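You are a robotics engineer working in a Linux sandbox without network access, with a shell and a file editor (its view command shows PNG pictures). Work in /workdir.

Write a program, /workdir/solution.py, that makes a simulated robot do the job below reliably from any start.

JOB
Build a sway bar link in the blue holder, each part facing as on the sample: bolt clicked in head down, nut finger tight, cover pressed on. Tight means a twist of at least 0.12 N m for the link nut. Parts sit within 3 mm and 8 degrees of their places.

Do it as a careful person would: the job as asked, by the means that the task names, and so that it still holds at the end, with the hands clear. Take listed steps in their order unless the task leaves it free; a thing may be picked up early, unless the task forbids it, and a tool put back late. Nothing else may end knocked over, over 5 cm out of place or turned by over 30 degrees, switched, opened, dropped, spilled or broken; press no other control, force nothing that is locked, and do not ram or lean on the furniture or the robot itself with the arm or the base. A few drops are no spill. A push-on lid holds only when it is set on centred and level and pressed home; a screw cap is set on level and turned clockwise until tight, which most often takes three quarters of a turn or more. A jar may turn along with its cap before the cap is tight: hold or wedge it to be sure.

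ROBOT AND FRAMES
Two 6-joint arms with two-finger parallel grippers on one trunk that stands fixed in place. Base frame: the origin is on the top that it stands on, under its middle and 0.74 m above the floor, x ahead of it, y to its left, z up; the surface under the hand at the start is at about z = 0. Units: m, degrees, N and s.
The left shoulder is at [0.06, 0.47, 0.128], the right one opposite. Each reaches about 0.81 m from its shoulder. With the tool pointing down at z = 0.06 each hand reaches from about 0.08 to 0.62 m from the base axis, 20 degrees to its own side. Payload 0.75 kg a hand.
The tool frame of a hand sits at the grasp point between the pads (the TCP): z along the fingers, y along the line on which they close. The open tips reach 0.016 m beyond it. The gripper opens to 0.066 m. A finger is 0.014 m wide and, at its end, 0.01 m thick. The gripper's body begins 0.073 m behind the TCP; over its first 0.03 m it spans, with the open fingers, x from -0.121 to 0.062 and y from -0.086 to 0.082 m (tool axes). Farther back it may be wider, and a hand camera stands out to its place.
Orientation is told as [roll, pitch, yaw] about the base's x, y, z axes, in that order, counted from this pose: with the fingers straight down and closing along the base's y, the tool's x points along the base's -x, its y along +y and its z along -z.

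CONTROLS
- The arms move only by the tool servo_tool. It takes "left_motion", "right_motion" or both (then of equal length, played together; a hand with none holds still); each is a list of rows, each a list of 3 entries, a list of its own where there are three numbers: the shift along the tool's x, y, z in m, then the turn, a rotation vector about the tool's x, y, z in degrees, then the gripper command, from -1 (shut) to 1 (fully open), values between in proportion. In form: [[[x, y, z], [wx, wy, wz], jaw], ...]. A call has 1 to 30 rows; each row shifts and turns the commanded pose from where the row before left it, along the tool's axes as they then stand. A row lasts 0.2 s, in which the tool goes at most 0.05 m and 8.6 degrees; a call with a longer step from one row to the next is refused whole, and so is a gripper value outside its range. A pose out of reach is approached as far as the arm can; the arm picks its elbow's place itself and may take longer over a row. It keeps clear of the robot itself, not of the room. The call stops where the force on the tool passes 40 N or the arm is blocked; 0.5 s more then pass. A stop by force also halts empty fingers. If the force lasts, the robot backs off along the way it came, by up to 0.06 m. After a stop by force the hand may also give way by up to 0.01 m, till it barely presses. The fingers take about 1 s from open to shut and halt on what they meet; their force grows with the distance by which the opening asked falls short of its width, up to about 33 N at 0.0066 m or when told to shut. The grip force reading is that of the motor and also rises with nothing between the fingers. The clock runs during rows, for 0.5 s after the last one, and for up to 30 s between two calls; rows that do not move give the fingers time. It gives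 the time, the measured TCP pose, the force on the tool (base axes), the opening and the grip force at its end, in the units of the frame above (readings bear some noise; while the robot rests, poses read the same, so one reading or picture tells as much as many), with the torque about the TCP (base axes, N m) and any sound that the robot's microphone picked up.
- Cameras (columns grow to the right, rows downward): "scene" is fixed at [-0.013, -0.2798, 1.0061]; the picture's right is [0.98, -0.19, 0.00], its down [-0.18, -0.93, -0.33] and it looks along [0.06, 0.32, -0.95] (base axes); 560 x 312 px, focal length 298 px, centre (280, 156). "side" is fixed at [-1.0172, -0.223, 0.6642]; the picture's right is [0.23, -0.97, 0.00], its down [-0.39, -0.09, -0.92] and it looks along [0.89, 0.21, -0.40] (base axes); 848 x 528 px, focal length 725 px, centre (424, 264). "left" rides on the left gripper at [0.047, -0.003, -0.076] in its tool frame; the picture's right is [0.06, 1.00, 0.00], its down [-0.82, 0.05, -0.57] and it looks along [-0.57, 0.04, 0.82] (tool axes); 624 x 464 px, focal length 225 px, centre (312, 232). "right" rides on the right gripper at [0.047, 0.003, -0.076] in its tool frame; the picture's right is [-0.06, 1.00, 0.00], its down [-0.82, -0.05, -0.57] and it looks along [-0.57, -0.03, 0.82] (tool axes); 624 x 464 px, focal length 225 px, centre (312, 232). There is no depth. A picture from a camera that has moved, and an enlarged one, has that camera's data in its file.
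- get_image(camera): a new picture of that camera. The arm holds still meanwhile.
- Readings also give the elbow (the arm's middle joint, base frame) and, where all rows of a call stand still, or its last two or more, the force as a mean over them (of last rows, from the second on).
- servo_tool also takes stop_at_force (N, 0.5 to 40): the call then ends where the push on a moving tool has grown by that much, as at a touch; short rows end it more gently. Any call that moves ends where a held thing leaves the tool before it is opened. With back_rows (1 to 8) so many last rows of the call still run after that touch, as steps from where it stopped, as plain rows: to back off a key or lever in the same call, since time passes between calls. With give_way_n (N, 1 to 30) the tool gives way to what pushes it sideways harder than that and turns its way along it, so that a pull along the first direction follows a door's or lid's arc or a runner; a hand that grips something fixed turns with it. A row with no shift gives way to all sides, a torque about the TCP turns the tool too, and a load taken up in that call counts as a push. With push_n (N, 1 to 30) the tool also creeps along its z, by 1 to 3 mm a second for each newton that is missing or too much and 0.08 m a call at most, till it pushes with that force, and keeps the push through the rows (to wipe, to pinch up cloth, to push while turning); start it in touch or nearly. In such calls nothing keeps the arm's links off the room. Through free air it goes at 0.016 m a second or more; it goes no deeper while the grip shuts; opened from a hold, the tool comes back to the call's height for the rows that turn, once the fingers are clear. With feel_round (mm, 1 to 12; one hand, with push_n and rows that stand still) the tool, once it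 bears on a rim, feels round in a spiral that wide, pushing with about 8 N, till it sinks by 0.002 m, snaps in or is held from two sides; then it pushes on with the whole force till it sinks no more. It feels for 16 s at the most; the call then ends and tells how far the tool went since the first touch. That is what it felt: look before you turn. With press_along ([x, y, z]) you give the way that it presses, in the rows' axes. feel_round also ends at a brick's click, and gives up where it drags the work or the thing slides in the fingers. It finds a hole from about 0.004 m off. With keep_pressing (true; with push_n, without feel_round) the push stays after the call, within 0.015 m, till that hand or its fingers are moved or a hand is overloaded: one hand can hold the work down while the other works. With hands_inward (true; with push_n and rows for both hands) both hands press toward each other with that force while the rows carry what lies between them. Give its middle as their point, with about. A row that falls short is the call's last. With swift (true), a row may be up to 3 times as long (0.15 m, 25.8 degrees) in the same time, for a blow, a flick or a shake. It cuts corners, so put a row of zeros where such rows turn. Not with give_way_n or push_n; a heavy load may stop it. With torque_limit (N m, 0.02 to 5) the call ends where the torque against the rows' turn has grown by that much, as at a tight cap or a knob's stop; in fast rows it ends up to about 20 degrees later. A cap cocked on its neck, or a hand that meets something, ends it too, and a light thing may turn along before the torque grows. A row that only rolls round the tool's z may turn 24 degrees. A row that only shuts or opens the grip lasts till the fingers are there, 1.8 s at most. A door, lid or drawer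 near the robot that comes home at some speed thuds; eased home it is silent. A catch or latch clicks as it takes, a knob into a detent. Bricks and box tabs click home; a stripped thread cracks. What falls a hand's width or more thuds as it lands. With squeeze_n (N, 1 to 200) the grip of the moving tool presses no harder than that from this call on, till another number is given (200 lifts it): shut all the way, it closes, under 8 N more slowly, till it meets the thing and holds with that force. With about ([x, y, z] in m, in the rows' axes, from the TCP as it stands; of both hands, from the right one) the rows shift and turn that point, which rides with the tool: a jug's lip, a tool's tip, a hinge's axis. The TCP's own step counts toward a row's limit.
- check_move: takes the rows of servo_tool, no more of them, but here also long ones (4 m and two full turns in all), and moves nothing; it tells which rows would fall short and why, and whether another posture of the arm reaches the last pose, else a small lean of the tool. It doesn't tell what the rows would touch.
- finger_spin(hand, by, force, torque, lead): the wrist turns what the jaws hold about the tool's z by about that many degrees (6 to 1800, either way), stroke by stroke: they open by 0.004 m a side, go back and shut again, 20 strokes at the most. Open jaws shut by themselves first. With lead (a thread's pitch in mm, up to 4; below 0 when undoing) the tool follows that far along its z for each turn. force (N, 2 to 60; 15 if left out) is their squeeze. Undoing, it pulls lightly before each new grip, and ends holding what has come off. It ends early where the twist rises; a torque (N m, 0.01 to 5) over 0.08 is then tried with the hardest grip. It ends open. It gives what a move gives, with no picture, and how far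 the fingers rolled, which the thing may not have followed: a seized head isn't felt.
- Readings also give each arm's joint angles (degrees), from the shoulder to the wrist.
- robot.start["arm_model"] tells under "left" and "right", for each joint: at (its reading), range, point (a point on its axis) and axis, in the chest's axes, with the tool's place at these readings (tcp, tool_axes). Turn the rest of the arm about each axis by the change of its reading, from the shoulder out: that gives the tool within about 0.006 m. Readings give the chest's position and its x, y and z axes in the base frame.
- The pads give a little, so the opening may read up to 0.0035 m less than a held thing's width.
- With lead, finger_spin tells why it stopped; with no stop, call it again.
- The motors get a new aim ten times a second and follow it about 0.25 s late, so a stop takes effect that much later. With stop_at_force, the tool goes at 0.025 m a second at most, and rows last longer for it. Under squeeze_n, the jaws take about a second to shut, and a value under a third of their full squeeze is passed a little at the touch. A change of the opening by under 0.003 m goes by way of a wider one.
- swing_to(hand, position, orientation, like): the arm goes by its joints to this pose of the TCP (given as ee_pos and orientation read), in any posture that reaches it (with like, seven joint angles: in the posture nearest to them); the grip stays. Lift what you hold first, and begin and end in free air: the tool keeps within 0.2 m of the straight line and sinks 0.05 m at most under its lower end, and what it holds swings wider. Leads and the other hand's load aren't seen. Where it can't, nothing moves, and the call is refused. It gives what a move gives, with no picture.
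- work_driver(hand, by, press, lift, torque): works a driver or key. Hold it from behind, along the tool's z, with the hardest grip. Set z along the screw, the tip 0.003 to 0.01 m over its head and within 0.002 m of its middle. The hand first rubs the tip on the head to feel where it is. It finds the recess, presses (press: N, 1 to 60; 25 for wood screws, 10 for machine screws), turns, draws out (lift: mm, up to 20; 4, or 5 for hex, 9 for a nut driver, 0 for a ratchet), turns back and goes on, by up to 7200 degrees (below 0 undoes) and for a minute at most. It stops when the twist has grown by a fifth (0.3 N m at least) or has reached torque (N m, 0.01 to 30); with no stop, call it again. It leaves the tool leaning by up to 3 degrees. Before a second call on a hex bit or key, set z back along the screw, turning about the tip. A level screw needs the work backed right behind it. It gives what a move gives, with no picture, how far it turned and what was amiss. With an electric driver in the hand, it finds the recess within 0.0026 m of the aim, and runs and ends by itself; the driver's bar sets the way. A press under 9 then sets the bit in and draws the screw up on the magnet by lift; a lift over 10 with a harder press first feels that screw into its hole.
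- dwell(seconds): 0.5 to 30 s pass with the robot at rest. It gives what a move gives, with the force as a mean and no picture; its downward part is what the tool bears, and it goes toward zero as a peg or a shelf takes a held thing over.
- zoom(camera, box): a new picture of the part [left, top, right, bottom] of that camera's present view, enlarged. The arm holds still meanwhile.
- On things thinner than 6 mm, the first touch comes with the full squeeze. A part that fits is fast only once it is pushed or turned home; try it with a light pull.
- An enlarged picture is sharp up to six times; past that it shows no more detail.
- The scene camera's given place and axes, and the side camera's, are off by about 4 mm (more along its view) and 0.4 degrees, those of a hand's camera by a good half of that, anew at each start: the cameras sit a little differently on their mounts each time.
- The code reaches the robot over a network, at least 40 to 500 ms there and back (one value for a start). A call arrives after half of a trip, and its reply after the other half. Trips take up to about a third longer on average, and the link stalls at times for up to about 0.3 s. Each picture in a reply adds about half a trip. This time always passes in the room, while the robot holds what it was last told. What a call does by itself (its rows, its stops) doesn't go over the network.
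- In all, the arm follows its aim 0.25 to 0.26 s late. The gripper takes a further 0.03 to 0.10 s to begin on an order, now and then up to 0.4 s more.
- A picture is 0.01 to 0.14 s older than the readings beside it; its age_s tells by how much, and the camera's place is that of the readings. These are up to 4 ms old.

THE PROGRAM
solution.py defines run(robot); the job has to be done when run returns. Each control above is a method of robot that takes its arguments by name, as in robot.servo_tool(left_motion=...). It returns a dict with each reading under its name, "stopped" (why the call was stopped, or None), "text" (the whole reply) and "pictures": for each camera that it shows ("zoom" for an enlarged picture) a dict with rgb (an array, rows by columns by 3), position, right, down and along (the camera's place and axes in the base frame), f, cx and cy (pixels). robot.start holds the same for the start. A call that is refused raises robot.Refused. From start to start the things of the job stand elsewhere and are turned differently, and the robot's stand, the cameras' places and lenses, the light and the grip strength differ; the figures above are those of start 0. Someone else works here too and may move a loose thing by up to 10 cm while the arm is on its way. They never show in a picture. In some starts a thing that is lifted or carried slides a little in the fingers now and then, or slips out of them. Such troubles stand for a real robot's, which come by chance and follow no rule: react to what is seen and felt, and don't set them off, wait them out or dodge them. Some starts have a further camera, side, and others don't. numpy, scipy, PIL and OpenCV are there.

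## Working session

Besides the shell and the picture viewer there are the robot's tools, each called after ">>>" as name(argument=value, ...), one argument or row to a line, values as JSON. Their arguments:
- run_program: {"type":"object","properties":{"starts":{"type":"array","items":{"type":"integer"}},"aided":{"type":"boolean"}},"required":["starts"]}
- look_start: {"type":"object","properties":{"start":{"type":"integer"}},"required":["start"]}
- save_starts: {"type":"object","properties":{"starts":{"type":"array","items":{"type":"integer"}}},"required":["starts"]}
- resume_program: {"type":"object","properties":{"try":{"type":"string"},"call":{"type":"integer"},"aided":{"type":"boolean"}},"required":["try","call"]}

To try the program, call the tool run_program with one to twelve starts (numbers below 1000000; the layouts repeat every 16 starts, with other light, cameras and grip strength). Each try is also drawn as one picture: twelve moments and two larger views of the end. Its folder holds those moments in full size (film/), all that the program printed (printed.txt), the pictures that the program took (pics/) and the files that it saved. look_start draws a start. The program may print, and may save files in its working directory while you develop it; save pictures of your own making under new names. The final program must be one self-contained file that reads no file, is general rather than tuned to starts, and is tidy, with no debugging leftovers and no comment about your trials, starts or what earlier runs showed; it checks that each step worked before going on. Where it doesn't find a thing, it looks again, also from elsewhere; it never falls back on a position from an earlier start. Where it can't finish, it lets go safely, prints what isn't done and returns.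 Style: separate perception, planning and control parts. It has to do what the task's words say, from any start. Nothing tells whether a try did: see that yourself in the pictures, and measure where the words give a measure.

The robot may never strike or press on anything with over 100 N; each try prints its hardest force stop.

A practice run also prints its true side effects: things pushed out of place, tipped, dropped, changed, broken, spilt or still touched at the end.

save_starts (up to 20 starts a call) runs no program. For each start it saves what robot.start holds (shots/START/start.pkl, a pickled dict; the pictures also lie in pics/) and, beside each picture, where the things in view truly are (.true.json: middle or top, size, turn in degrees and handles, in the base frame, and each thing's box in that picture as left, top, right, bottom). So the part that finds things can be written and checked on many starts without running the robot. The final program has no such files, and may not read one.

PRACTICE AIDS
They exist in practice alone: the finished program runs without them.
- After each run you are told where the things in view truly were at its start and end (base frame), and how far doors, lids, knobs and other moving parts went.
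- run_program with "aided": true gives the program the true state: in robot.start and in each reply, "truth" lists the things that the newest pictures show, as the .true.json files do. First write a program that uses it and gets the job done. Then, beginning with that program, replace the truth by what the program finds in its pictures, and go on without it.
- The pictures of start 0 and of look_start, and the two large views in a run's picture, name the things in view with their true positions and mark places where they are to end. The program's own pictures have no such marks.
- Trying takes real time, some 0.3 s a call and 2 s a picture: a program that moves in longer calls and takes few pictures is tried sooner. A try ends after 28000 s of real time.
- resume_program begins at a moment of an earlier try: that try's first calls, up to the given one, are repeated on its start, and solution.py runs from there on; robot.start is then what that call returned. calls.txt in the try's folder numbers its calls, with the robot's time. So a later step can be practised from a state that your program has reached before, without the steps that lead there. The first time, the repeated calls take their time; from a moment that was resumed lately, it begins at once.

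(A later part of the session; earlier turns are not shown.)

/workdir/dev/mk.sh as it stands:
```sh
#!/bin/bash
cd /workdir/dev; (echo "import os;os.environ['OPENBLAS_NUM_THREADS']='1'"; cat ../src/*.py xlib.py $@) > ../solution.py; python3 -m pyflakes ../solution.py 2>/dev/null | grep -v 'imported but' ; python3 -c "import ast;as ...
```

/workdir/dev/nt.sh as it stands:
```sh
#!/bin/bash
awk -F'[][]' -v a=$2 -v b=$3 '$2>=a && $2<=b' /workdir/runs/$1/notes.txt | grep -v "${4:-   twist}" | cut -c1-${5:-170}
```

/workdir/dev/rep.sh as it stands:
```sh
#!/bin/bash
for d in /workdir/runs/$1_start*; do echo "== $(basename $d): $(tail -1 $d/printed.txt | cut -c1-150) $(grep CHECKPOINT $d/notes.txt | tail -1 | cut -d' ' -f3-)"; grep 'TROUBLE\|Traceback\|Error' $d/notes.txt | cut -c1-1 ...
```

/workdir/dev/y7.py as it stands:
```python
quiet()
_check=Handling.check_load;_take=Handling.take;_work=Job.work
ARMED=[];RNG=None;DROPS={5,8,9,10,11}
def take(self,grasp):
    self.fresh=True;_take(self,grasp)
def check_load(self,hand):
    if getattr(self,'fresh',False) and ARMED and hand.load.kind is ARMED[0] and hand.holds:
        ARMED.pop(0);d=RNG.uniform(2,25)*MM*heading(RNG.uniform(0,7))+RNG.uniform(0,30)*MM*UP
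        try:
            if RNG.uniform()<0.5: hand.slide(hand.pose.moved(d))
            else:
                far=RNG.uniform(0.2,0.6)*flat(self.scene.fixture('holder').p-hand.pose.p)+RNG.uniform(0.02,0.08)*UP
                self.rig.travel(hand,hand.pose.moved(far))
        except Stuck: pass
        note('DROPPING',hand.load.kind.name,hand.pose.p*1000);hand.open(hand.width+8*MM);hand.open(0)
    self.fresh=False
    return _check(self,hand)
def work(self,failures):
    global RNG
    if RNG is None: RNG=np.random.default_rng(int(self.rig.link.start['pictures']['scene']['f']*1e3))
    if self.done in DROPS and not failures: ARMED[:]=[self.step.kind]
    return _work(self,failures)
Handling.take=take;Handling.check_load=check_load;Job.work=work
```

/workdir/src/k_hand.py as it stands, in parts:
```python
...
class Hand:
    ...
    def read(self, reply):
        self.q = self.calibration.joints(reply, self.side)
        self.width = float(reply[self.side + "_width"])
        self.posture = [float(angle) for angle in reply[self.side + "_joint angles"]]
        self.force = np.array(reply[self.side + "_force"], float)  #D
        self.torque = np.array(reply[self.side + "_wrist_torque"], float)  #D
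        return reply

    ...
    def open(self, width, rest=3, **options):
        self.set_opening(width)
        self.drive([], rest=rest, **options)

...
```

```bash
cd /workdir/dev; ./nt.sh $(ls ../runs | tail -1) 495 900 '   twist\|load' 110
```

```text
[505] settled 11 [0.45 0.06 0.57] 0.48 [-0.01 -0.35 -0.32] drift [ 0.   -0.21  0.08  0.06 -0.05  0.  ] [-0.07 
[507] settled 1 [ 0.24 -0.53  0.94] 0.49 [ 0.65 -0.13 -0.33] drift [ 0.    0.    0.1  -0.01 -0.17  0.  ] [-0.0
[508] settled 0 [ 0.27 -0.36  1.49] 0.34 [ 0.64 -0.27 -0.36] drift [0. 0. 0. 0. 0. 0.] [-0.07  0.22 -0.33  0.0
[509] sunk [ 0.25  0.48 -2.32]
[519] stroke False 158.36048444548462 [-0.38 -1.8  -0.95] [121.09  51.24 188.3 ] [ 0.22 -0.05  0.08] 0.0162
[527] settled 1 [ 0.18  0.47 -0.7 ] 0.64 [0.16 0.12 0.11] drift [0.   0.05 0.   0.   0.   0.  ] [ 0.    0.03 -
[528] sight 0.72 285 [-0.14 -0.06 -0.11 -0.11 -0.06 17.38] [120.95  51.18 188.19]
[531] settled 3 [ 0.25 -0.47 -0.38] 0.47 [-0.25  0.18  0.13] drift [ 0.    0.    0.    0.03 -0.23  0.  ] [ 0. 
[534] sight 0.74 341 [-0.04  1.28 -0.06 -0.08 -0.19  0.06] [120.92  52.46 188.13]
[535] settled 1 [-0.23  0.2  -0.75] 0.39 [-0.01  0.02  0.13] drift [0.   0.04 0.   0.   0.03 0.  ] [ 0.    0.0
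[536] gripped 16.2 -125.81427891290151
[554] stroke False 162.62484037273495 [-0.41 -0.18 -1.5 ] [120.51  52.28 186.63] [-0.33  0.08  0.03] 0.0162
[559] sight 0.76 352 [-0.07  0.2   0.07 -0.09 -0.09 -0.12] [120.44  52.48 186.7 ]
[565] settled 6 [ 0.18 -0.25  0.26] 0.34 [0.18 0.43 0.29] drift [ 0.    0.24  0.   -0.    0.31  0.  ] [0.   0.
[566] gripped 16.3 -137.25936345541137
[584] stroke False 151.36977493407213 [-0.14 -0.82 -1.39] [120.3   51.67 185.32] [-0.33 -0.03  0.03] 0.0163
[589] sight 0.72 365 [ 0.25  0.84  0.41 -0.11 -0.15 -0.28] [120.55  52.5  185.73]
[596] settled 7 [ 0.59 -0.11  0.3 ] 0.61 [1.06 0.78 0.11] drift [ 0.   -0.08  0.   -0.02  0.18  0.  ] [0.   0.
[597] gripped 16.2 -148.70560188153374
[616] stroke False 157.07724593988948 [-0.33 -0.92 -2.08] [120.21  51.58 183.65] [-0.4   0.15 -0.01] 0.0162
[621] sight 0.78 335 [ 0.37  0.98  0.67 -0.1  -0.12  0.27] [120.58  52.56 184.32]
[626] settled 5 [-0.45 -0.25 -0.02] 0.51 [ 0.63  0.66 -0.59] drift [ 0.08  0.13 -0.32 -0.04  0.02  0.03] [ 0.0
[627] gripped 16.5 -143.50974788336927
[646] stroke False 162.321487687458 [-0.36 -0.24 -2.08] [120.22  52.32 182.23] [0.11 0.15 0.06] 0.0165
[651] sight 0.79 351 [ 0.4   0.16  1.03 -0.06 -0.1   0.63] [120.62  52.48 183.27]
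[654] settled 3 [0.36 0.   0.73] 0.38 [0.79 0.77 1.15] drift [0.   0.   0.   0.05 0.1  0.  ] [ 0.08  0.36 -0.2
[655] gripped 16.3 -136.632654537841
[673] stroke False 152.18744362266733 [-0.23 -0.58 -1.77] [120.38  51.9  181.49] [0.24 0.09 0.02] 0.0163
[678] sight 0.73 352 [ 0.11  0.5   0.32 -0.15 -0.13 -0.91] [120.5   52.4  181.82]
[687] settled 9 [ 0.64 -0.17 -0.67] 0.64 [0.34 0.05 0.78] drift [ 0.06 -0.05 -0.2  -0.02 -0.03 -0.27] [ 0.14  
[688] gripped 16.2 -146.94413329966736
[707] stroke False 159.26755492615922 [-0.32 -0.62 -1.48] [120.18  51.77 180.33] [ 0.03 -0.18  0.06] 0.0162
[712] sight 0.7 329 [ 0.36  0.7   0.19 -0.11 -0.09 -0.47] [120.54  52.47 180.52]
[718] settled 6 [ 0.02 -0.16 -0.16] 0.15 [-0.67 -0.09  0.61] drift [ 0.   -0.12  0.    0.03 -0.14 -0.11] [ 0.1
[719] gripped 16.4 -140.36402927675377
[737] stroke True 147.96109015060392 [ 0.58 -1.26 -1.77] [121.11  51.21 178.74] [-0.04 -0.14  0.23] 0.0185
[742] sight 0.61 181 [  0.    -0.02   0.68  -0.68   0.42 -22.83] [121.33  51.22 177.98]
```

```bash
cd /workdir/runs; for d in 0[3-5]*_start*; do if [ -f $d/notes.txt ] && ! grep -q DROPPING $d/notes.txt; then grep -H "TROUBLE" $d/notes.txt; fi; done | sed 's/.notes.txt//' | awk '{ $1=$1; print }' | grep -i "slip\|not seen in the fingers" | cut -c1-120; echo; for d in 04[6-9]_start* 05[04]_start*; do grep -h "Trying again" $d/printed.txt; done | sort | uniq -c | sort -rn; ls -d 04[6-9]_start* 05[04]_start* | wc -l; grep -l thud 0*/notes.txt | while read f; do grep -q DROPPING $f || echo $f; done
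```

```text
037_start80:[57] TROUBLE the bolt has slipped out of the fingers
040_start94:[271] TROUBLE the spacer is not seen in the fingers
040_start94:[274] TROUBLE the spacer is not seen in the fingers
047_start128:[76] TROUBLE the bolt has slipped out of the fingers
051_start149:[59] TROUBLE the bolt is not seen in the fingers
051_start149:[67] TROUBLE the bolt is not seen in the fingers
051_start149:[74] TROUBLE the bolt is not seen in the fingers
051_start149:[81] TROUBLE the bolt is not seen in the fingers
051_start149:[88] TROUBLE the bolt is not seen in the fingers
051_start149:[95] TROUBLE the bolt is not seen in the fingers
051_start149:[102] TROUBLE the bolt is not seen in the fingers
051_start149:[109] TROUBLE the bolt is not seen in the fingers
051_start149:[114] TROUBLE the bolt is not seen in the fingers
051_start149:[119] TROUBLE the bolt is not seen in the fingers

     12 Trying again: the right arm finds no free way.
      8 Trying again: the washer has slipped out of the fingers.
      8 Trying again: a spacer is not where it was seen.
      6 Trying again: the left arm finds no free way.
      6 Trying again: neither hand can get at a nut.
      4 Trying again: the nut has slipped out of the fingers.
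      4 Trying again: the bushing has slipped out of the fingers.
      4 Trying again: a bushing is not where it was seen.
      2 Trying again: the spacer does not go in.
      2 Trying again: the bushing has turned in the fingers.
      1 Trying again: the washer has turned in the fingers.
      1 Trying again: the right arm was stopped: stopped in row 3 (right hand): the force on the tool passed its limit at 40 N (the readings are from after the stop); the commanded pose is now the measured one.
      1 Trying again: the left hand does not get where it should.
      1 Trying again: the left arm was stopped: stopped in row 2 (left hand): the force on the tool passed its limit at 41 N (the readings are from after the stop); the commanded pose is now the measured one.
      1 Trying again: the left arm was stopped: stopped in row 1 (left hand): the force on the tool passed its limit at 46 N (the readings are from after the stop); the commanded pose is now the measured one.
      1 Trying again: the left arm was stopped: out of reach.
      1 Trying again: the fingers do not get hold of the nut.
      1 Trying again: the cover has turned in the fingers.
      1 Trying again: the bolt has slipped out of the fingers.
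      1 Trying again: a cover is not where it was seen.
34
031_start83/notes.txt
031_start86/notes.txt
031_start88/notes.txt
040_start105/notes.txt
040_start94/notes.txt
046_start112/notes.txt
047_start114/notes.txt
047_start122/notes.txt
047_start128/notes.txt
050_start144/notes.txt
```

```bash
cd /workdir/runs; for d in 04[6-9]_start* 05[04]_start*; do n=$(grep -c "Trying again" $d/printed.txt); [ $n -gt 0 ] && echo "$d $(grep -c DROPPING $d/notes.txt 2>/dev/null) : $(grep "Trying again" $d/printed.txt | cut -c15-50 | uniq -c | tr -s ' ' | tr '\n' ';') => $(tail -1 $d/printed.txt | cut -c1-30)"; done; cd ../dev; ./nt.sh 047_start128 50 90 '   nudge' 140;  ./nt.sh 037_start80 45 70 '   nudge' 140
```

```text
046_start111 0 :  8 a spacer is not where it was seen.; 1 the left arm was stopped: stopped in; => Stopped, because a spacer is n
046_start112 0 :  1 the left hand does not get where it ; => The link is built: bolt clicke
047_start114 0 :  1 a cover is not where it was seen.; => The link is built: bolt clicke
047_start117 0 :  3 the right arm finds no free way.; => The link is built: bolt clicke
047_start118 0 :  3 the left arm finds no free way.; => The link is built: bolt clicke
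047_start119 0 :  1 the bushing has turned in the finger; => The link is built: bolt clicke
047_start122 0 :  3 the left arm finds no free way.; 9 the right arm finds no free way.; => Stopped, because the right arm
047_start128 0 :  1 the bolt has slipped out of the fing; => The link is built: bolt clicke
048_start129 4 :  1 the washer has slipped out of the fi; 1 the bushing has slipped out of the f; 1 the washer has slipped out of the fi; 1 the nut has slipped out of the finge; => nut fetched
048_start131 4 :  1 the washer has slipped out of the fi; 1 the bushing has slipped out of the f; 1 the washer has slipped out of the fi; 1 the nut has slipped out of the finge; => nut fetched
048_start136 4 :  1 the washer has slipped out of the fi; 1 the left arm was stopped: stopped in; 1 the bushing has slipped out of the f; 1 the washer has slipped out of the fi; 1 the nut has slipped out of the finge; 6 neither hand can get at a nut.; => FAILED nut neither hand can ge
048_start141 4 :  1 the washer has slipped out of the fi; 1 the bushing has slipped out of the f; 1 the washer has slipped out of the fi; 1 the nut has slipped out of the finge; => nut fetched
049_start142  :  1 a bushing is not where it was seen.; => The link is built: bolt clicke
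049_start143  :  1 the spacer does not go in.; 1 the right arm was stopped: stopped i; => The link is built: bolt clicke
049_start144  :  1 the left arm was stopped: out of rea; => The link is built: bolt clicke
050_start143 0 :  1 the spacer does not go in.; => The link is built: bolt clicke
050_start144 0 :  1 the cover has turned in the fingers.; => The link is built: bolt clicke
054_start152 0 :  1 a bushing is not where it was seen.; => The link is built: bolt clicke
054_start154 0 :  1 the bushing has turned in the finger; 1 the washer has turned in the fingers; 1 the fingers do not get hold of the n; => The link is built: bolt clicke
054_start155 0 :  1 a bushing is not where it was seen.; => The link is built: bolt clicke
054_start156 0 :  1 a bushing is not where it was seen.; => The link is built: bolt clicke
[50] examined spacer [ 97.68 -31.51  35.7 ] [-0.    0.01  1.  ] -> [ 96.76 -30.09  37.92] [0.   0.01 1.  ] [(0.64, 0), (0.65, 0), (0.3, 2), 
[50] TAKE spacer None right cost 1.2 clearance 7 bite 8.0 axis [-0.   -0.01 -1.  ]
[52] refit spacer 0.51 [ 0.35 -0.78  1.47  0.43  0.14 -0.  ] [ 97.12 -30.87  39.39]
[54] refit spacer 0.57 [ 0.05  0.06 -0.02 -0.02  0.03 -0.  ] [ 97.17 -30.81  39.36]
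[54] settled 0 [0.64 1.12 0.58] 1.2 [ 0.22 -0.08 -0.1 ]
[55] settled 0 [ 0.05 -0.24  0.64] 0.38 [ 0.24 -0.03  0.1 ]
[56] gripped 15.7 [ 0.09 -0.29 -1.44]
[58] load 0.56 [-0.26 -0.18  0.25  0.51  0.07  0.04] [ 1.83 -0.18 -0.48] [  0.15  -0.04 -57.3 ]
[58] SET DOWN [200.14   1.83  28.03] axis [ 0.  0. -1.] tilt 0.1555977723209809
[62] set [-0.35 -1.05  3.83] [ -4.3 -12.5  -3. ]
[65] CHECKPOINT step 0 t=164
[65] TAKE bolt ('bolt board', 3) left cost 0.4 clearance 7 bite 8.0 axis [ 0.03 -0.17 -0.98]
[69] refit bolt 0.54 [-0.47 -0.65 -0.04  0.01 -0.3   0.04] [ 99.74 202.02  90.96]
[71] refit bolt 0.65 [ 0.11  0.24  0.09  0.1   0.05 -0.  ] [ 99.85 202.26  91.05]
[71] settled 0 [-0.43  0.01  1.42] 0.48 [-0.29  0.   -0.05]
[74] settled 2 [-0.52  0.67  0.08] 0.83 [ 0.49 -0.11 -0.34]
[75] gripped 8.4 [ 0.93 -0.49 -0.37]
[76] TROUBLE the bolt has slipped out of the fingers
[89] sample 0.86478245 1.5823563 [ 0.29 -0.13] [ 0.29 -0.14  0.  ] 0.5162657659693078
[89]    seen spacer [  76.01 -179.69   27.42] [0.15 0.16 0.98] 0.31 0.37
[89]    seen spacer [ 54.08 -31.39  15.27] [0.67 0.71 0.22] 0.33 0.3
[89]    seen spacer [ 100.91 -333.14   27.17] [0.11 0.16 0.98] 0.24 0.28
[89]    seen spacer [ 113.48 -274.37   36.33] [-0.18 -0.1   0.98] 0.25 0.61
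[89] TAKE bolt ('bolt board', 3) left cost 0.4 clearance 7 bite 8.0 axis [-0.03 -0.17 -0.98]
[45] fixture right holder doubt 1.8 score 0.57 True 4.697641535702806 [ 1.05  3.84 -3.46  1.4  -1.43  0.02]
[47] fixture right holder doubt 0.8 score 0.61 True 1.444916021598383 [ 0.05  0.72 -1.01 -0.45 -1.02  0.13]
[47] sample 0.94324076 1.2394116 [ 0.29 -0.14] [ 0.29 -0.14  0.  ] 0.5104835578478953
[47]    seen bushing [  59.12 -182.94    9.7 ] [-0.01  0.01  1.  ] 0.61 0.86
[47]    seen bushing [-71.25 219.77  12.97] [-0.37  0.93  0.05] 0.73 0.77
[47]    seen cover [  78.04 -345.6    17.03] [0.06 0.12 0.99] 0.6 0.81
[47]    seen spacer [ 284.93 -253.66   27.33] [ 0.05 -0.04  1.  ] 0.35 0.36
[47]    seen spacer [111.61 -29.42  27.47] [-0.02  0.08  1.  ] 0.28 0.24
[47]    seen spacer [  98.85 -342.49   27.48] [ 0.   -0.01  1.  ] 0.25 0.48
[47]    seen spacer [  76.94 -180.79   27.64] [0.02 0.05 1.  ] 0.3 0.32
[47]    seen spacer [ 68.34 -36.43  35.5 ] [ 0.07 -0.03  1.  ] 0.15 0.25
[47]    seen spacer [ 98.97 -29.12  35.69] [-0. -0.  1.] 0.51 0.84
[47]    seen spacer [ 111.51 -276.62   36.44] [-0.12 -0.07  0.99] 0.29 0.65
[47] CHECKPOINT step 0 t=119
[47] TAKE bolt ('bolt board', 3) left cost 0.4 clearance 7 bite 8.0 axis [ 0.03 -0.17 -0.98]
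[51] refit bolt 0.55 [-0.72 -1.31 -0.21  0.11 -0.22  0.07] [100.12 203.67  90.79]
[53] refit bolt 0.64 [0.38 0.1  0.13 0.16 0.03 0.01] [100.49 203.77  90.92]
[53] settled 0 [ 0.  -0.  -1.2] 0.25 [0.38 0.08 0.11]
[55] settled 1 [ 0.59  0.03 -0.02] 0.59 [-0.17 -0.04  0.13]
[56] gripped 8.4 [-0.43  0.53  0.09]
[57] TROUBLE the bolt has slipped out of the fingers
[70] sample 0.9444905 1.2621639 [ 0.29 -0.14] [ 0.29 -0.14  0.  ] 0.5070079084857102
[70]    seen spacer [ 286.06 -266.88   27.73] [-0.03  0.06  1.  ] 0.35 0.34
[70]    seen spacer [ 283.54 -254.13   27.38] [ 0.02 -0.07  1.  ] 0.44 0.33
[70]    seen spacer [  97.54 -342.97   27.51] [-0.06  0.01  1.  ] 0.17 0.49
[70]    seen spacer [  81.38 -180.4    27.72] [-0.15  0.01  0.99] 0.27 0.25
[70]    seen spacer [ 64.88 -31.83  15.53] [ 0.36  0.92 -0.12] 0.28 0.26
[70]    seen spacer [  84.98 -177.89   27.47] [-0.18  0.07  0.98] 0.34 0.6
[70]    seen spacer [ 111.61 -280.42   36.44] [-0.03 -0.01  1.  ] 0.21 0.69
[70]    seen bolt [ 292.25 -271.56    6.54] [ 0.01 -1.   -0.07] 0.42 0.24
[70] search ['bolt'] -0.02 0.17
```

```bash
cd /workdir/runs; for d in 040_start105 040_start94 046_start112 047_start114 047_start122 047_start128 050_start144; do echo "== $d"; grep -B3 -A2 thud $d/notes.txt | cut -c1-130 | head -14; done; grep -h HEARD 054_*/notes.txt | cut -d' ' -f2- | sort | uniq -c
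```

```text
== 040_start105
[144] down [  0.51  -0.01 -33.98]
[145] down [  0.76   0.49 -57.1 ]
[146] down [  0.43   0.28 -74.38]
[148] HEARD heard: thud
[151] sight 0.74 394 [0.26 1.67 0.36 0.3  0.01 0.  ] [117.63 -49.47  32.96]
[151] CHECKPOINT step 2 t=328
== 040_start94
[323] down [ -0.53  -0.92 -86.6 ]
[324] down [  -0.7    -2.49 -104.57]
[325] down [  -0.97   -2.79 -104.62]
[327] HEARD heard: thud
[330] sight 0.13 187 [ 7.42 -1.08  4.9  -0.8  -0.15  0.09] [124.38   0.76 105.9 ]
[332] sight 0.15 197 [ 1.33  6.11 -0.49 -0.37  1.01 -0.25] [118.28   7.95 100.51]
== 046_start112
[208] sunk [ 0.14  0.89 -7.52]
[209] load 0.79 [ 0.02  0.01 -0.03 -0.16  0.   -0.12] [3.89 0.14 9.34] [-44.62  -0.22 -35.94]
[210] down [  0.11   0.84 -32.43]
[212] HEARD heard: thud
[217] sight 0.68 359 [ 0.47  0.34  0.36  0.1   0.24 -0.  ] [ 70.58 -52.21  41.56]
[217] CHECKPOINT step 3 t=388
== 047_start114
[125] down [ -0.63  -0.55 -36.04]
[126] down [ -0.32  -0.57 -59.27]
[127] down [ -0.58  -0.95 -75.11]
[129] HEARD heard: thud
[132] sight 0.73 400 [ 0.31 -0.84  0.83 -0.45  0.34 -0.01] [118.67  47.8   33.43]
[132] CHECKPOINT step 2 t=257
== 047_start122
[150] down [ -0.02   0.76 -38.16]
[151] down [ -0.33  -0.06 -64.08]
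[152] down [ -0.25   0.89 -75.94]
[154] HEARD heard: thud
[157] sight 0.67 373 [-0.65 -2.81 -0.43 -0.02  0.26 -0.  ] [121.57  48.69  32.17]
[157] CHECKPOINT step 2 t=281
== 047_start128
[193] pressed 7 [ -0.15  -0.3  -12.11] [-1.9 12.   3.9]
[194] load 0.75 [ 0.   -0.01 -0.02 -0.02 -0.   -0.06] [2.11 0.12 9.14] [-43.63  -0.54 -37.14]
[195] down [  0.85   1.06 -40.78]
[197] HEARD heard: thud
[202] sight 0.66 368 [-0.81  0.14  1.28  0.05  0.14 -0.01] [ 70.02 -53.11  42.48]
[202] CHECKPOINT step 3 t=404
== 050_start144
[246] load 0.81 [ 0.03  0.01 -0.05 -0.05  0.02 -0.03] [ 1.96  0.09 10.06] [-44.24  -0.05 -36.41]
[247] down [ -0.02   0.08 -33.32]
[248] down [  0.03   0.11 -39.63]
[250] HEARD heard: thud
[255] sight 0.59 359 [-0.47  0.96  0.52 -0.04  0.04  0.  ] [ 72.77 -51.72  41.72]
[255] CHECKPOINT step 3 t=486
     12 HEARD heard: snap
```

```bash
cd /workdir/dev; python3 - <<'EOF'
s=open('y7.py').read()
s=s.replace("ARMED=[];RNG=None;DROPS={5,8,9,10,11}","START=int(os.getcwd().split('start')[-1]);ARMED=[];RNG=None;DROPS={0} if START>=2000 else {5,8,9,10,11} if START>=1000 else set()")
open('y7.py','w').write(s)
EOF
./mk.sh y7.py
```

```text
(no output)
```

>>> run_program(
  starts=[158,159,160,161,162,163,1012,1013,1014,1015],
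)

```text
start 158: the program ran to its end; ended at 1525 s after 853 calls; force stops 0; side effects: none; picture: runs/057_start158/film.png
truly, at the start (base frame, m): dished washer middle [0.266, 0.187, 0.023], turned -51.0 degrees; red bushing middle [0.072, 0.319, 0.01], turned 166.0 degrees; red bushing middle [0.018, -0.165, 0.029], turned -101.0 degrees; dished washer middle [0.132, -0.255, 0.018], turned -101.0 degrees; black spacer middle [0.14, -0.015, 0.036], turned 151.0 degrees; dished washer middle [0.081, -0.178, 0.023], turned -101.0 degrees; red bushing middle [0.114, -0.071, 0.01], turned -174.0 degrees; red bushing middle [0.317, 0.227, 0.029], turned -51.0 degrees; dished washer middle [0.175, 0.197, 0.018], turned -51.0 degrees; long link bolt middle [0.277, 0.278, 0.091], turned -51.0 degrees; link nut middle [0.005, -0.229, 0.023], turned -101.0 degrees; yellow nut cover middle [0.222, -0.174, 0.009], turned 76.0 degrees; sample link middle [0.34, -0.09, 0.094], turned -90.0 degrees; sample sign middle [0.34, -0.215, 0.023], turned -90.0 degrees; bolt board middle [0.245, 0.214, 0.017], turned -51.0 degrees; grease tube middle [0.54, 0.36, 0.075], turned -96.0 degrees
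truly, at the end (base frame, m): dished washer middle [0.12, 0.0, 0.132], turned -108.0 degrees; red bushing middle [0.12, -0.001, 0.141], turned 87.0 degrees; red bushing middle [0.119, 0.0, 0.062], turned -101.0 degrees; dished washer middle [0.12, 0.0, 0.07], turned -96.0 degrees; black spacer middle [0.12, 0.0, 0.101], turned 165.0 degrees; dished washer middle [0.12, 0.0, 0.032], turned -134.0 degrees; red bushing middle [0.12, 0.0, 0.041], turned -176.0 degrees; red bushing middle [0.12, -0.001, 0.161], turned -91.0 degrees; dished washer middle [0.12, -0.001, 0.17], turned -71.0 degrees; long link bolt middle [0.12, 0.0, 0.104], turned -89.0 degrees; link nut middle [0.12, 0.0, 0.178], turned 172.0 degrees; yellow nut cover middle [0.12, 0.0, 0.183], turned 98.0 degrees; washer fluid jug middle [0.54, -0.47, 0.135], turned -82.0 degrees; grease tube middle [0.54, 0.36, 0.075], turned -96.0 degrees; bolt board middle [0.245, 0.214, 0.017], turned -51.0 degrees; sample sign middle [0.34, -0.215, 0.023], turned -90.0 degrees
The link is built: bolt clicked in, nut tight, cover pressed on.

start 159: the program ran to its end; ended at 1378 s after 773 calls; force stops 0; side effects: none; picture: runs/057_start159/film.png
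truly, at the start (base frame, m): dished washer middle [0.183, 0.255, 0.023], turned -94.0 degrees; red bushing middle [0.0, 0.246, 0.01], turned 46.0 degrees; red bushing middle [-0.019, -0.099, 0.029], turned -91.0 degrees; dished washer middle [0.11, -0.165, 0.018], turned -91.0 degrees; black spacer middle [0.05, 0.343, 0.008], turned 85.0 degrees; dished washer middle [0.046, -0.099, 0.023], turned -91.0 degrees; red bushing middle [0.264, -0.066, 0.01], turned -160.0 degrees; red bushing middle [0.248, 0.25, 0.029], turned -94.0 degrees; dished washer middle [0.124, 0.325, 0.018], turned -94.0 degrees; long link bolt middle [0.253, 0.315, 0.091], turned -94.0 degrees; link nut middle [-0.02, -0.164, 0.023], turned -91.0 degrees; yellow nut cover middle [-0.02, -0.27, 0.009], turned 90.0 degrees; washer fluid jug middle [0.54, -0.42, 0.135], turned -82.0 degrees; grease tube middle [0.54, 0.41, 0.075], turned -96.0 degrees; bolt board middle [0.186, 0.29, 0.017], turned -94.0 degrees; sample sign middle [0.34, -0.165, 0.023], turned -90.0 degrees
truly, at the end (base frame, m): dished washer middle [0.121, 0.051, 0.032], turned -107.0 degrees; red bushing middle [0.12, 0.05, 0.041], turned 70.0 degrees; red bushing middle [0.12, 0.05, 0.161], turned -153.0 degrees; dished washer middle [0.12, 0.05, 0.17], turned -100.0 degrees; black spacer middle [0.12, 0.05, 0.101], turned 6.0 degrees; dished washer middle [0.12, 0.051, 0.132], turned -77.0 degrees; red bushing middle [0.12, 0.05, 0.141], turned 147.0 degrees; red bushing middle [0.121, 0.05, 0.062], turned -123.0 degrees; dished washer middle [0.12, 0.051, 0.07], turned -113.0 degrees; long link bolt middle [0.12, 0.05, 0.104], turned -150.0 degrees; link nut middle [0.12, 0.05, 0.178], turned -169.0 degrees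; yellow nut cover middle [0.12, 0.05, 0.183], turned 60.0 degrees; washer fluid jug middle [0.54, -0.42, 0.135], turned -82.0 degrees; bolt board middle [0.186, 0.292, 0.017], turned -94.0 degrees; grease tube middle [0.54, 0.41, 0.075], turned -96.0 degrees; sample sign middle [0.34, -0.165, 0.023], turned -90.0 degrees
The link is built: bolt clicked in, nut tight, cover pressed on.

start 160: the program ran to its end; ended at 1332 s after 810 calls; force stops 0; side effects: none; picture: runs/057_start160/film.png
truly, at the start (base frame, m): dished washer middle [0.058, 0.124, 0.023], turned -73.0 degrees; red bushing middle [-0.071, 0.221, 0.014], turned -158.0 degrees; red bushing middle [0.008, -0.259, 0.029], turned -66.0 degrees; dished washer middle [0.154, -0.267, 0.018], turned -66.0 degrees; black spacer middle [0.097, -0.028, 0.036], turned 175.0 degrees; dished washer middle [0.068, -0.233, 0.023], turned -66.0 degrees; red bushing middle [0.056, -0.181, 0.01], turned 121.0 degrees; red bushing middle [0.12, 0.143, 0.029], turned -73.0 degrees; dished washer middle [-0.023, 0.167, 0.018], turned -73.0 degrees; long link bolt middle [0.101, 0.205, 0.091], turned -73.0 degrees; link nut middle [0.034, -0.319, 0.023], turned -66.0 degrees; yellow nut cover middle [0.074, -0.344, 0.018], turned -62.0 degrees; sample link middle [0.29, -0.14, 0.094], turned -90.0 degrees; sample sign middle [0.29, -0.265, 0.023], turned -90.0 degrees; bolt board middle [0.048, 0.158, 0.017], turned -73.0 degrees; washer fluid jug middle [0.49, -0.52, 0.135], turned -82.0 degrees
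truly, at the end (base frame, m): dished washer middle [0.07, -0.05, 0.132], turned -67.0 degrees; red bushing middle [0.069, -0.05, 0.141], turned -7.0 degrees; red bushing middle [0.071, -0.05, 0.062], turned -97.0 degrees; dished washer middle [0.07, -0.05, 0.07], turned -50.0 degrees; black spacer middle [0.069, -0.05, 0.101], turned -105.0 degrees; dished washer middle [0.07, -0.051, 0.032], turned -43.0 degrees; red bushing middle [0.07, -0.05, 0.041], turned 165.0 degrees; red bushing middle [0.07, -0.05, 0.161], turned -93.0 degrees; dished washer middle [0.07, -0.05, 0.17], turned -69.0 degrees; long link bolt middle [0.07, -0.05, 0.104], turned -90.0 degrees; link nut middle [0.07, -0.05, 0.178], turned -111.0 degrees; yellow nut cover middle [0.07, -0.05, 0.183], turned -96.0 degrees; washer fluid jug middle [0.49, -0.52, 0.135], turned -82.0 degrees; sample sign middle [0.29, -0.265, 0.023], turned -90.0 degrees; grease tube middle [0.49, 0.31, 0.075], turned -96.0 degrees; nut board middle [0.082, -0.263, 0.013], turned -67.0 degrees
Trying again: a bushing is not where it was seen.
Trying again: the right arm finds no free way.
Trying again: the right arm finds no free way.
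Trying again: neither hand can get at a cover.
The link is built: bolt clicked in, nut tight, cover pressed on.

start 161: the program ran to its end; ended at 1669 s after 1175 calls; force stops 0; side effects: none; picture: runs/057_start161/film.png
truly, at the start (base frame, m): dished washer middle [0.177, -0.175, 0.023], turned 97.0 degrees; red bushing middle [-0.013, -0.219, 0.01], turned -97.0 degrees; red bushing middle [0.151, 0.164, 0.029], turned 92.0 degrees; dished washer middle [0.018, 0.223, 0.018], turned 92.0 degrees; black spacer middle [0.151, -0.088, 0.028], turned 28.0 degrees; dished washer middle [0.086, 0.161, 0.023], turned 92.0 degrees; red bushing middle [0.008, 0.307, 0.01], turned 73.0 degrees; red bushing middle [0.112, -0.183, 0.029], turned 97.0 degrees; dished washer middle [0.249, -0.231, 0.018], turned 97.0 degrees; long link bolt middle [0.12, -0.248, 0.091], turned 97.0 degrees; link nut middle [0.148, 0.229, 0.023], turned 92.0 degrees; yellow nut cover middle [0.222, 0.051, 0.009], turned 139.0 degrees; bolt board middle [0.181, -0.21, 0.017], turned 97.0 degrees; nut board middle [0.084, 0.196, 0.013], turned 92.0 degrees
truly, at the end (base frame, m): dished washer middle [0.13, 0.0, 0.132], turned 122.0 degrees; red bushing middle [0.13, 0.001, 0.141], turned -135.0 degrees; red bushing middle [0.13, 0.0, 0.062], turned 79.0 degrees; dished washer middle [0.13, 0.001, 0.07], turned 105.0 degrees; black spacer middle [0.13, 0.001, 0.101], turned 43.0 degrees; dished washer middle [0.13, 0.0, 0.032], turned 70.0 degrees; red bushing middle [0.13, 0.0, 0.041], turned 53.0 degrees; red bushing middle [0.13, 0.0, 0.161], turned 91.0 degrees; dished washer middle [0.13, 0.0, 0.17], turned 122.0 degrees; long link bolt middle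 [0.13, 0.0, 0.104], turned 90.0 degrees; link nut middle [0.13, 0.0, 0.178], turned 19.0 degrees; yellow nut cover middle [0.222, 0.051, 0.009], turned 139.0 degrees; bolt board middle [0.181, -0.21, 0.017], turned 97.0 degrees; nut board middle [0.084, 0.196, 0.013], turned 92.0 degrees
Trying again: no cover is found.
Trying again: no cover is found.
Trying again: no cover is found.
Trying again: no cover is found.
Trying again: no cover is found.
Trying again: no cover is found.
Trying again: no cover is found.
Trying again: no cover is found.
Trying again: no cover is found.
Stopped, because no cover is found. Not done: cover

start 162: the program ran to its end; ended at 1224 s after 735 calls; force stops 0; side effects: none; picture: runs/057_start162/film.png
truly, at the start (base frame, m): dished washer middle [0.22, 0.199, 0.023], turned -91.0 degrees; red bushing middle [0.158, 0.321, 0.013], turned -36.0 degrees; red bushing middle [0.025, -0.16, 0.029], turned -89.0 degrees; dished washer middle [0.157, -0.222, 0.018], turned -89.0 degrees; black spacer middle [0.201, 0.361, 0.028], turned -152.0 degrees; dished washer middle [0.09, -0.158, 0.023], turned -89.0 degrees; red bushing middle [0.252, 0.042, 0.01], turned 127.0 degrees; red bushing middle [0.285, 0.198, 0.029], turned -91.0 degrees; dished washer middle [0.156, 0.266, 0.018], turned -91.0 degrees; long link bolt middle [0.286, 0.263, 0.091], turned -91.0 degrees; link nut middle [0.027, -0.225, 0.023], turned -89.0 degrees; yellow nut cover middle [0.149, 0.029, 0.017], turned -130.0 degrees; sample link middle [0.34, -0.04, 0.094], turned -90.0 degrees; sample sign middle [0.34, -0.165, 0.023], turned -90.0 degrees; bolt board middle [0.221, 0.234, 0.017], turned -91.0 degrees; nut board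 middle [0.091, -0.193, 0.013], turned -89.0 degrees
truly, at the end (base frame, m): dished washer middle [0.12, 0.05, 0.032], turned -111.0 degrees; red bushing middle [0.121, 0.05, 0.041], turned 32.0 degrees; red bushing middle [0.12, 0.05, 0.161], turned -107.0 degrees; dished washer middle [0.12, 0.05, 0.17], turned -84.0 degrees; black spacer middle [0.12, 0.05, 0.101], turned 31.0 degrees; dished washer middle [0.119, 0.05, 0.132], turned -105.0 degrees; red bushing middle [0.12, 0.049, 0.141], turned 126.0 degrees; red bushing middle [0.12, 0.05, 0.062], turned -140.0 degrees; dished washer middle [0.12, 0.05, 0.07], turned -114.0 degrees; long link bolt middle [0.12, 0.05, 0.104], turned -150.0 degrees; link nut middle [0.12, 0.05, 0.178], turned -164.0 degrees; yellow nut cover middle [0.12, 0.05, 0.183], turned 121.0 degrees; washer fluid jug middle [0.54, -0.42, 0.135], turned -82.0 degrees; grease tube middle [0.54, 0.41, 0.075], turned -96.0 degrees; bolt board middle [0.221, 0.234, 0.017], turned -91.0 degrees; sample sign middle [0.34, -0.165, 0.023], turned -90.0 degrees
The link is built: bolt clicked in, nut tight, cover pressed on.

start 163: the program ran to its end; ended at 1124 s after 693 calls; force stops 0; side effects: none; picture: runs/057_start163/film.png
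truly, at the start (base frame, m): dished washer middle [0.197, -0.151, 0.023], turned 77.0 degrees; red bushing middle [0.153, -0.316, 0.01], turned -149.0 degrees; red bushing middle [0.251, 0.193, 0.029], turned 97.0 degrees; dished washer middle [0.115, 0.242, 0.018], turned 97.0 degrees; black spacer middle [-0.003, -0.195, 0.028], turned -174.0 degrees; dished washer middle [0.187, 0.185, 0.023], turned 97.0 degrees; red bushing middle [0.297, 0.276, 0.01], turned 24.0 degrees; red bushing middle [0.134, -0.137, 0.029], turned 77.0 degrees; dished washer middle [0.247, -0.228, 0.018], turned 77.0 degrees; long link bolt middle [0.12, -0.2, 0.091], turned 77.0 degrees; link nut middle [0.244, 0.257, 0.023], turned 97.0 degrees; yellow nut cover middle [0.031, 0.301, 0.009], turned -62.0 degrees; nut board middle [0.183, 0.22, 0.013], turned 97.0 degrees; bolt board middle [0.19, -0.185, 0.017], turned 77.0 degrees
truly, at the end (base frame, m): dished washer middle [0.13, 0.0, 0.132], turned 54.0 degrees; red bushing middle [0.13, 0.0, 0.141], turned -5.0 degrees; red bushing middle [0.13, 0.0, 0.062], turned 58.0 degrees; dished washer middle [0.13, 0.0, 0.07], turned 91.0 degrees; black spacer middle [0.13, 0.0, 0.101], turned 163.0 degrees; dished washer middle [0.131, 0.0, 0.032], turned 72.0 degrees; red bushing middle [0.13, 0.0, 0.041], turned -31.0 degrees; red bushing middle [0.13, 0.0, 0.161], turned 85.0 degrees; dished washer middle [0.13, 0.0, 0.17], turned 139.0 degrees; long link bolt middle [0.13, 0.0, 0.104], turned 90.0 degrees; link nut middle [0.13, 0.0, 0.178], turned 19.0 degrees; yellow nut cover middle [0.13, 0.0, 0.183], turned -171.0 degrees; nut board middle [0.183, 0.22, 0.013], turned 96.0 degrees; bolt board middle [0.19, -0.185,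 0.017], turned 77.0 degrees
The link is built: bolt clicked in, nut tight, cover pressed on.

start 1012: the program ran to its end; ended at 1482 s after 779 calls; force stops 0; side effects: none; picture: runs/057_start1012/film.png
truly, at the start (base frame, m): dished washer middle [0.18, -0.207, 0.023], turned 80.0 degrees; red bushing middle [-0.032, -0.18, 0.01], turned 134.0 degrees; red bushing middle [0.154, 0.136, 0.029], turned 95.0 degrees; dished washer middle [0.019, 0.19, 0.018], turned 95.0 degrees; black spacer middle [0.272, -0.338, 0.028], turned -66.0 degrees; dished washer middle [0.089, 0.13, 0.023], turned 95.0 degrees; red bushing middle [0.098, 0.289, 0.01], turned -42.0 degrees; red bushing middle [0.116, -0.196, 0.029], turned 80.0 degrees; dished washer middle [0.233, -0.283, 0.018], turned 80.0 degrees; long link bolt middle [0.105, -0.26, 0.091], turned 80.0 degrees; link nut middle [0.148, 0.2, 0.023], turned 95.0 degrees; yellow nut cover middle [0.104, -0.034, 0.017], turned 93.0 degrees; bolt board middle [0.174, -0.242, 0.017], turned 80.0 degrees; nut board middle [0.086, 0.165, 0.013], turned 95.0 degrees
truly, at the end (base frame, m): dished washer middle [0.129, 0.0, 0.032], turned 80.0 degrees; red bushing middle [0.13, 0.0, 0.041], turned 118.0 degrees; red bushing middle [0.13, 0.0, 0.161], turned -100.0 degrees; dished washer middle [0.13, 0.0, 0.17], turned -20.0 degrees; black spacer middle [0.13, 0.0, 0.101], turned -11.0 degrees; dished washer middle [0.13, 0.0, 0.132], turned 107.0 degrees; red bushing middle [0.13, 0.0, 0.141], turned -101.0 degrees; red bushing middle [0.13, 0.0, 0.061], turned 80.0 degrees; dished washer middle [0.13, 0.0, 0.07], turned 118.0 degrees; long link bolt middle [0.13, 0.0, 0.104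], turned 91.0 degrees; link nut middle [0.171, 0.015, 0.009], turned 119.0 degrees; yellow nut cover middle [0.257, -0.004, 0.009], turned 140.0 degrees; nut board middle [0.086, 0.165, 0.013], turned 95.0 degrees; sample link middle [-0.09, 0.09, 0.094], turned 90.0 degrees; bolt board middle [0.174, -0.241, 0.017], turned 80.0 degrees; sample sign middle [-0.09, 0.215, 0.023], turned 90.0 degrees
Trying again: the spacer has slipped out of the fingers.
Trying again: the bushing has slipped out of the fingers.
Trying again: the washer has slipped out of the fingers.
Trying again: a washer is not where it was seen.
Trying again: neither hand can get at a washer.
Trying again: a washer is not where it was seen.
Trying again: the nut has slipped out of the fingers.
Trying again: a nut is not where it was seen.
Trying again: a nut is not where it was seen.
Trying again: a nut is not where it was seen.
Trying again: the right arm finds no free way.
Trying again: the right arm finds no free way.
Trying again: the right arm finds no free way.
Trying again: the right arm finds no free way.
Trying again: the right arm finds no free way.
Stopped, because the right arm finds no free way. Not done: nut, cover

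start 1013: the program ran to its end; ended at 806 s after 384 calls; force stops 0; side effects: none; picture: runs/057_start1013/film.png
truly, at the start (base frame, m): dished washer middle [0.157, 0.109, 0.023], turned -105.0 degrees; red bushing middle [0.14, 0.189, 0.023], turned -177.0 degrees; red bushing middle [0.082, -0.226, 0.029], turned -126.0 degrees; dished washer middle [0.149, -0.355, 0.018], turned -126.0 degrees; black spacer middle [0.2, -0.063, 0.008], turned 179.0 degrees; dished washer middle [0.135, -0.264, 0.023], turned -126.0 degrees; red bushing middle [0.211, -0.313, 0.019], turned -92.0 degrees; red bushing middle [0.219, 0.092, 0.029], turned -105.0 degrees; dished washer middle [0.111, 0.189, 0.018], turned -105.0 degrees; long link bolt middle [0.237, 0.154, 0.091], turned -105.0 degrees; link nut middle [0.044, -0.278, 0.023], turned -126.0 degrees; yellow nut cover middle [0.246, -0.066, 0.009], turned 59.0 degrees; sample sign middle [0.34, -0.265, 0.023], turned -90.0 degrees; grease tube middle [0.54, 0.31, 0.075], turned -96.0 degrees; washer fluid jug middle [0.54, -0.52, 0.135], turned -82.0 degrees; nut board middle [0.114, -0.292, 0.013], turned -126.0 degrees
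truly, at the end (base frame, m): dished washer middle [0.12, -0.05, 0.033], turned -105.0 degrees; red bushing middle [0.14, 0.189, 0.019], turned -176.0 degrees; red bushing middle [0.082, -0.226, 0.029], turned -126.0 degrees; dished washer middle [0.149, -0.355, 0.018], turned -126.0 degrees; black spacer middle [0.168, -0.057, 0.013], turned -180.0 degrees; dished washer middle [0.135, -0.264, 0.023], turned -126.0 degrees; red bushing middle [0.12, -0.051, 0.041], turned -10.0 degrees; red bushing middle [0.12, -0.05, 0.062], turned -98.0 degrees; dished washer middle [0.12, -0.049, 0.071], turned 168.0 degrees; long link bolt middle [0.12, -0.05, 0.104], turned -150.0 degrees; link nut middle [0.044, -0.278, 0.023], turned -126.0 degrees; yellow nut cover middle [0.309, -0.071, 0.009], turned 60.0 degrees; washer fluid jug middle [0.54, -0.52, 0.135], turned -82.0 degrees; sample sign middle [0.34, -0.265, 0.023], turned -90.0 degrees; nut board middle [0.114, -0.292, 0.013], turned -126.0 degrees; grease tube middle [0.54, 0.31, 0.075], turned -96.0 degrees
Trying again: the spacer has slipped out of the fingers.
Trying again: a spacer is not where it was seen.
Trying again: a spacer is not where it was seen.
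Trying again: a spacer is not where it was seen.
Trying again: a spacer is not where it was seen.
Trying again: a spacer is not where it was seen.
Trying again: a spacer is not where it was seen.
Trying again: a spacer is not where it was seen.
Trying again: a spacer is not where it was seen.
Stopped, because a spacer is not where it was seen. Not done: spacer, washer, bushing, bushing, washer, nut, cover

start 1014: the program ran to its end; ended at 2484 s after 1831 calls; force stops 0; side effects: none; picture: runs/057_start1014/film.png
truly, at the start (base frame, m): dished washer middle [0.152, 0.252, 0.023], turned -72.0 degrees; red bushing middle [0.091, 0.324, 0.019], turned 157.0 degrees; red bushing middle [0.1, -0.074, 0.029], turned -95.0 degrees; dished washer middle [0.223, -0.151, 0.018], turned -95.0 degrees; black spacer middle [0.133, 0.02, 0.036], turned -49.0 degrees; dished washer middle [0.164, -0.08, 0.023], turned -95.0 degrees; red bushing middle [0.039, -0.249, 0.01], turned -164.0 degrees; red bushing middle [0.214, 0.271, 0.029], turned -72.0 degrees; dished washer middle [0.071, 0.294, 0.018], turned -72.0 degrees; long link bolt middle [0.194, 0.333, 0.091], turned -72.0 degrees; link nut middle [0.094, -0.139, 0.023], turned -95.0 degrees; yellow nut cover middle [-0.022, -0.108, 0.009], turned -88.0 degrees; sample link middle [0.34, -0.04, 0.094], turned -90.0 degrees; sample sign middle [0.34, -0.165, 0.023], turned -90.0 degrees; nut board middle [0.161, -0.115, 0.013], turned -95.0 degrees; grease tube middle [0.54, 0.41, 0.075], turned -96.0 degrees
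truly, at the end (base frame, m): dished washer middle [0.121, 0.051, 0.132], turned -105.0 degrees; red bushing middle [0.12, 0.05, 0.041], turned 135.0 degrees; red bushing middle [0.121, 0.05, 0.062], turned -72.0 degrees; dished washer middle [0.121, 0.05, 0.07], turned -78.0 degrees; black spacer middle [0.12, 0.05, 0.101], turned -26.0 degrees; dished washer middle [0.12, 0.05, 0.033], turned -120.0 degrees; red bushing middle [0.121, 0.05, 0.141], turned 163.0 degrees; red bushing middle [0.12, 0.05, 0.162], turned -84.0 degrees; dished washer middle [0.12, 0.051, 0.17], turned -38.0 degrees; long link bolt middle [0.12, 0.05, 0.104], turned -90.0 degrees; link nut middle [0.12, 0.05, 0.178], turned -138.0 degrees; yellow nut cover middle [0.255, 0.102, 0.009], turned 33.0 degrees; washer fluid jug middle [0.54, -0.42, 0.135], turned -82.0 degrees; bolt board middle [0.142, 0.285, 0.017], turned -72.0 degrees; grease tube middle [0.54, 0.41, 0.075], turned -96.0 degrees; sample sign middle [0.34, -0.165, 0.023], turned -90.0 degrees
Trying again: the spacer has slipped out of the fingers.
Trying again: the bushing has slipped out of the fingers.
Trying again: the washer has slipped out of the fingers.
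Trying again: the nut has slipped out of the fingers.
Trying again: neither hand can get at a cover.
Trying again: neither hand can get at a cover.
Trying again: the cover has slipped out of the fingers.
Trying again: the cover does not go in.
Trying again: the cover does not go in.
Trying again: the cover does not go in.
Trying again: the cover does not go in.
Trying again: the cover does not go in.
Trying again: the cover does not go in.
Stopped, because the cover does not go in. Not done: cover

start 1015: the program ran to its end; ended at 1607 s after 1109 calls; force stops 0; side effects: link washer is still touched; picture: runs/057_start1015/film.png
truly, at the start (base frame, m): dished washer middle [0.192, 0.128, 0.023], turned -70.0 degrees; red bushing middle [0.087, 0.22, 0.013], turned -145.0 degrees; red bushing middle [0.046, -0.245, 0.029], turned -108.0 degrees; dished washer middle [0.15, -0.346, 0.018], turned -108.0 degrees; black spacer middle [0.215, -0.086, 0.028], turned 139.0 degrees; dished washer middle [0.108, -0.265, 0.023], turned -108.0 degrees; red bushing middle [0.091, -0.087, 0.018], turned 58.0 degrees; red bushing middle [0.253, 0.15, 0.029], turned -70.0 degrees; dished washer middle [0.108, 0.167, 0.018], turned -70.0 degrees; long link bolt middle [0.231, 0.211, 0.091], turned -70.0 degrees; link nut middle [0.026, -0.307, 0.023], turned -108.0 degrees; yellow nut cover middle [0.115, -0.155, 0.009], turned 145.0 degrees; sample link middle [0.29, -0.14, 0.094], turned -90.0 degrees; sample sign middle [0.29, -0.265, 0.023], turned -90.0 degrees; bolt board middle [0.18, 0.161, 0.017], turned -70.0 degrees; grease tube middle [0.49, 0.31, 0.075], turned -96.0 degrees
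truly, at the end (base frame, m): dished washer middle [0.066, -0.048, 0.035], turned -68.0 degrees; red bushing middle [0.021, -0.022, 0.131], turned -42.0 degrees; red bushing middle [0.014, -0.017, 0.149], turned -95.0 degrees; dished washer middle [0.01, -0.015, 0.156], turned -11.0 degrees; black spacer middle [0.038, -0.032, 0.096], turned -138.0 degrees; dished washer middle [0.025, -0.024, 0.123], turned -124.0 degrees; red bushing middle [0.062, -0.046, 0.043], turned -178.0 degrees; red bushing middle [0.054, -0.041, 0.061], turned -98.0 degrees; dished washer middle [0.05, -0.039, 0.068], turned -97.0 degrees; long link bolt middle [0.037, -0.031, 0.098], turned -93.0 degrees; link nut middle [0.007, -0.014, 0.163], turned 68.0 degrees; yellow nut cover middle [0.194, -0.007, 0.009], turned -131.0 degrees; washer fluid jug middle [0.49, -0.52, 0.135], turned -82.0 degrees; sample sign middle [0.29, -0.265, 0.023], turned -90.0 degrees; grease tube middle [0.49, 0.31, 0.075], turned -96.0 degrees; nut board middle [0.097, -0.298, 0.013], turned -108.0 degrees
Trying again: the spacer has slipped out of the fingers.
Trying again: a spacer is not where it was seen.
Trying again: the bushing has slipped out of the fingers.
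Trying again: the washer has slipped out of the fingers.
Trying again: the nut has slipped out of the fingers.
Trying again: a cover is not where it was seen.
Trying again: the cover has slipped out of the fingers.
Trying again: the top of the link is not seen.
Trying again: the top of the link is not seen.
Trying again: the top of the link is not seen.
Trying again: the top of the link is not seen.
Trying again: the top of the link is not seen.
Trying again: the top of the link is not seen.
Trying again: the top of the link is not seen.
Stopped, because the top of the link is not seen. Not done: cover
```

```bash
cd /workdir/dev; ./rep.sh 057 12; grep -H "BLOCKED\|STOPPED" ../runs/057_*/notes.txt | grep -v torque | cut -c9-200
```

```text
== 057_start1012: Stopped, because the right arm finds no free way. Not done: nut, cover step 10 t=1236
[256] the spacer has slipped out of the fingers
[461] the bushing has slipped out of the fingers
[576] the washer has slipped out of the fingers
[590] a washer is not where it was seen
[603] neither hand can get at a washer
[616] a washer is not where it was seen
[680] the nut has slipped out of the fingers
[711] a nut is not where it was seen
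[741] a nut is not where it was seen
[772] a nut is not where it was seen
[773] the right arm finds no free way
[774] the right arm finds no free way
== 057_start1013: Stopped, because a spacer is not where it was seen. Not done: spacer, washer, bushing, bushing, washer, nut, cover step 5 t=496
[252] the spacer has slipped out of the fingers
[267] a spacer is not where it was seen
[281] a spacer is not where it was seen
[295] a spacer is not where it was seen
[309] a spacer is not where it was seen
[324] a spacer is not where it was seen
[339] a spacer is not where it was seen
[353] a spacer is not where it was seen
[367] a spacer is not where it was seen
[381] a spacer is not where it was seen
== 057_start1014: Stopped, because the cover does not go in. Not done: cover held cover t=2358
[373] the spacer has slipped out of the fingers
[518] the bushing has slipped out of the fingers
[586] the washer has slipped out of the fingers
[651] the nut has slipped out of the fingers
[975] neither hand can get at a cover
[989] neither hand can get at a cover
[1016] the cover has slipped out of the fingers
[1182] the cover does not go in
[1306] the cover does not go in
[1406] the cover does not go in
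[1518] the cover does not go in
[1598] the cover does not go in
== 057_start1015: Stopped, because the top of the link is not seen. Not done: cover held cover t=1577
[264] the spacer has slipped out of the fingers
[279] a spacer is not where it was seen
[462] the bushing has slipped out of the fingers
[604] the washer has slipped out of the fingers
[662] the nut has slipped out of the fingers
[946] a cover is not where it was seen
[971] the cover has slipped out of the fingers
[999] the top of the link is not seen
[1026] the top of the link is not seen
[1031] the top of the link is not seen
[1036] the top of the link is not seen
[1061] the top of the link is not seen
== 057_start158: The link is built: bolt clicked in, nut tight, cover pressed on. held cover t=1480
== 057_start159: The link is built: bolt clicked in, nut tight, cover pressed on. held cover t=1331
== 057_start160: The link is built: bolt clicked in, nut tight, cover pressed on. held cover t=1288
[386] a bushing is not where it was seen
[387] the right arm finds no free way
[388] the right arm finds no free way
[703] neither hand can get at a cover
== 057_start161: Stopped, because no cover is found. Not done: cover step 11 t=1172
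[787] no cover is found
[829] no cover is found
[872] no cover is found
[914] no cover is found
[957] no cover is found
[1000] no cover is found
[1043] no cover is found
[1086] no cover is found
[1129] no cover is found
[1172] no cover is found
== 057_start162: The link is built: bolt clicked in, nut tight, cover pressed on. held cover t=1195
== 057_start163: The link is built: bolt clicked in, nut tight, cover pressed on. held cover t=1090
057_start1014/notes.txt:[698] BLOCKED 4 [ 1.54  0.85 -3.42] drift [ 0.05  0.73  0.    0.44 -0.27 -1.  ] [ 0.07  0.85  0.06  0.65 -0.43 -1.18]
057_start1014/notes.txt:[1042] BLOCKED 5 [ 1.52 -0.83 -2.85] drift [-0.2   0.89 -0.02  0.17 -0.21 -0.04] [-0.27  1.02  0.08  0.04 -0.26  0.01]
057_start159/notes.txt:[264] BLOCKED 10 [ 0.23  0.73 -1.93] drift [-0.07  0.87 -0.13  0.56 -0.33  0.  ] [-0.26  0.64  0.35  0.37 -0.48 -0.12]
057_start160/notes.txt:[383] BLOCKED 6 [-0.06 -1.9   3.95] drift [ 0.   -0.78  1.31  0.02 -0.81  0.  ] [-0.03 -1.    1.35  0.   -0.98  0.  ]
```

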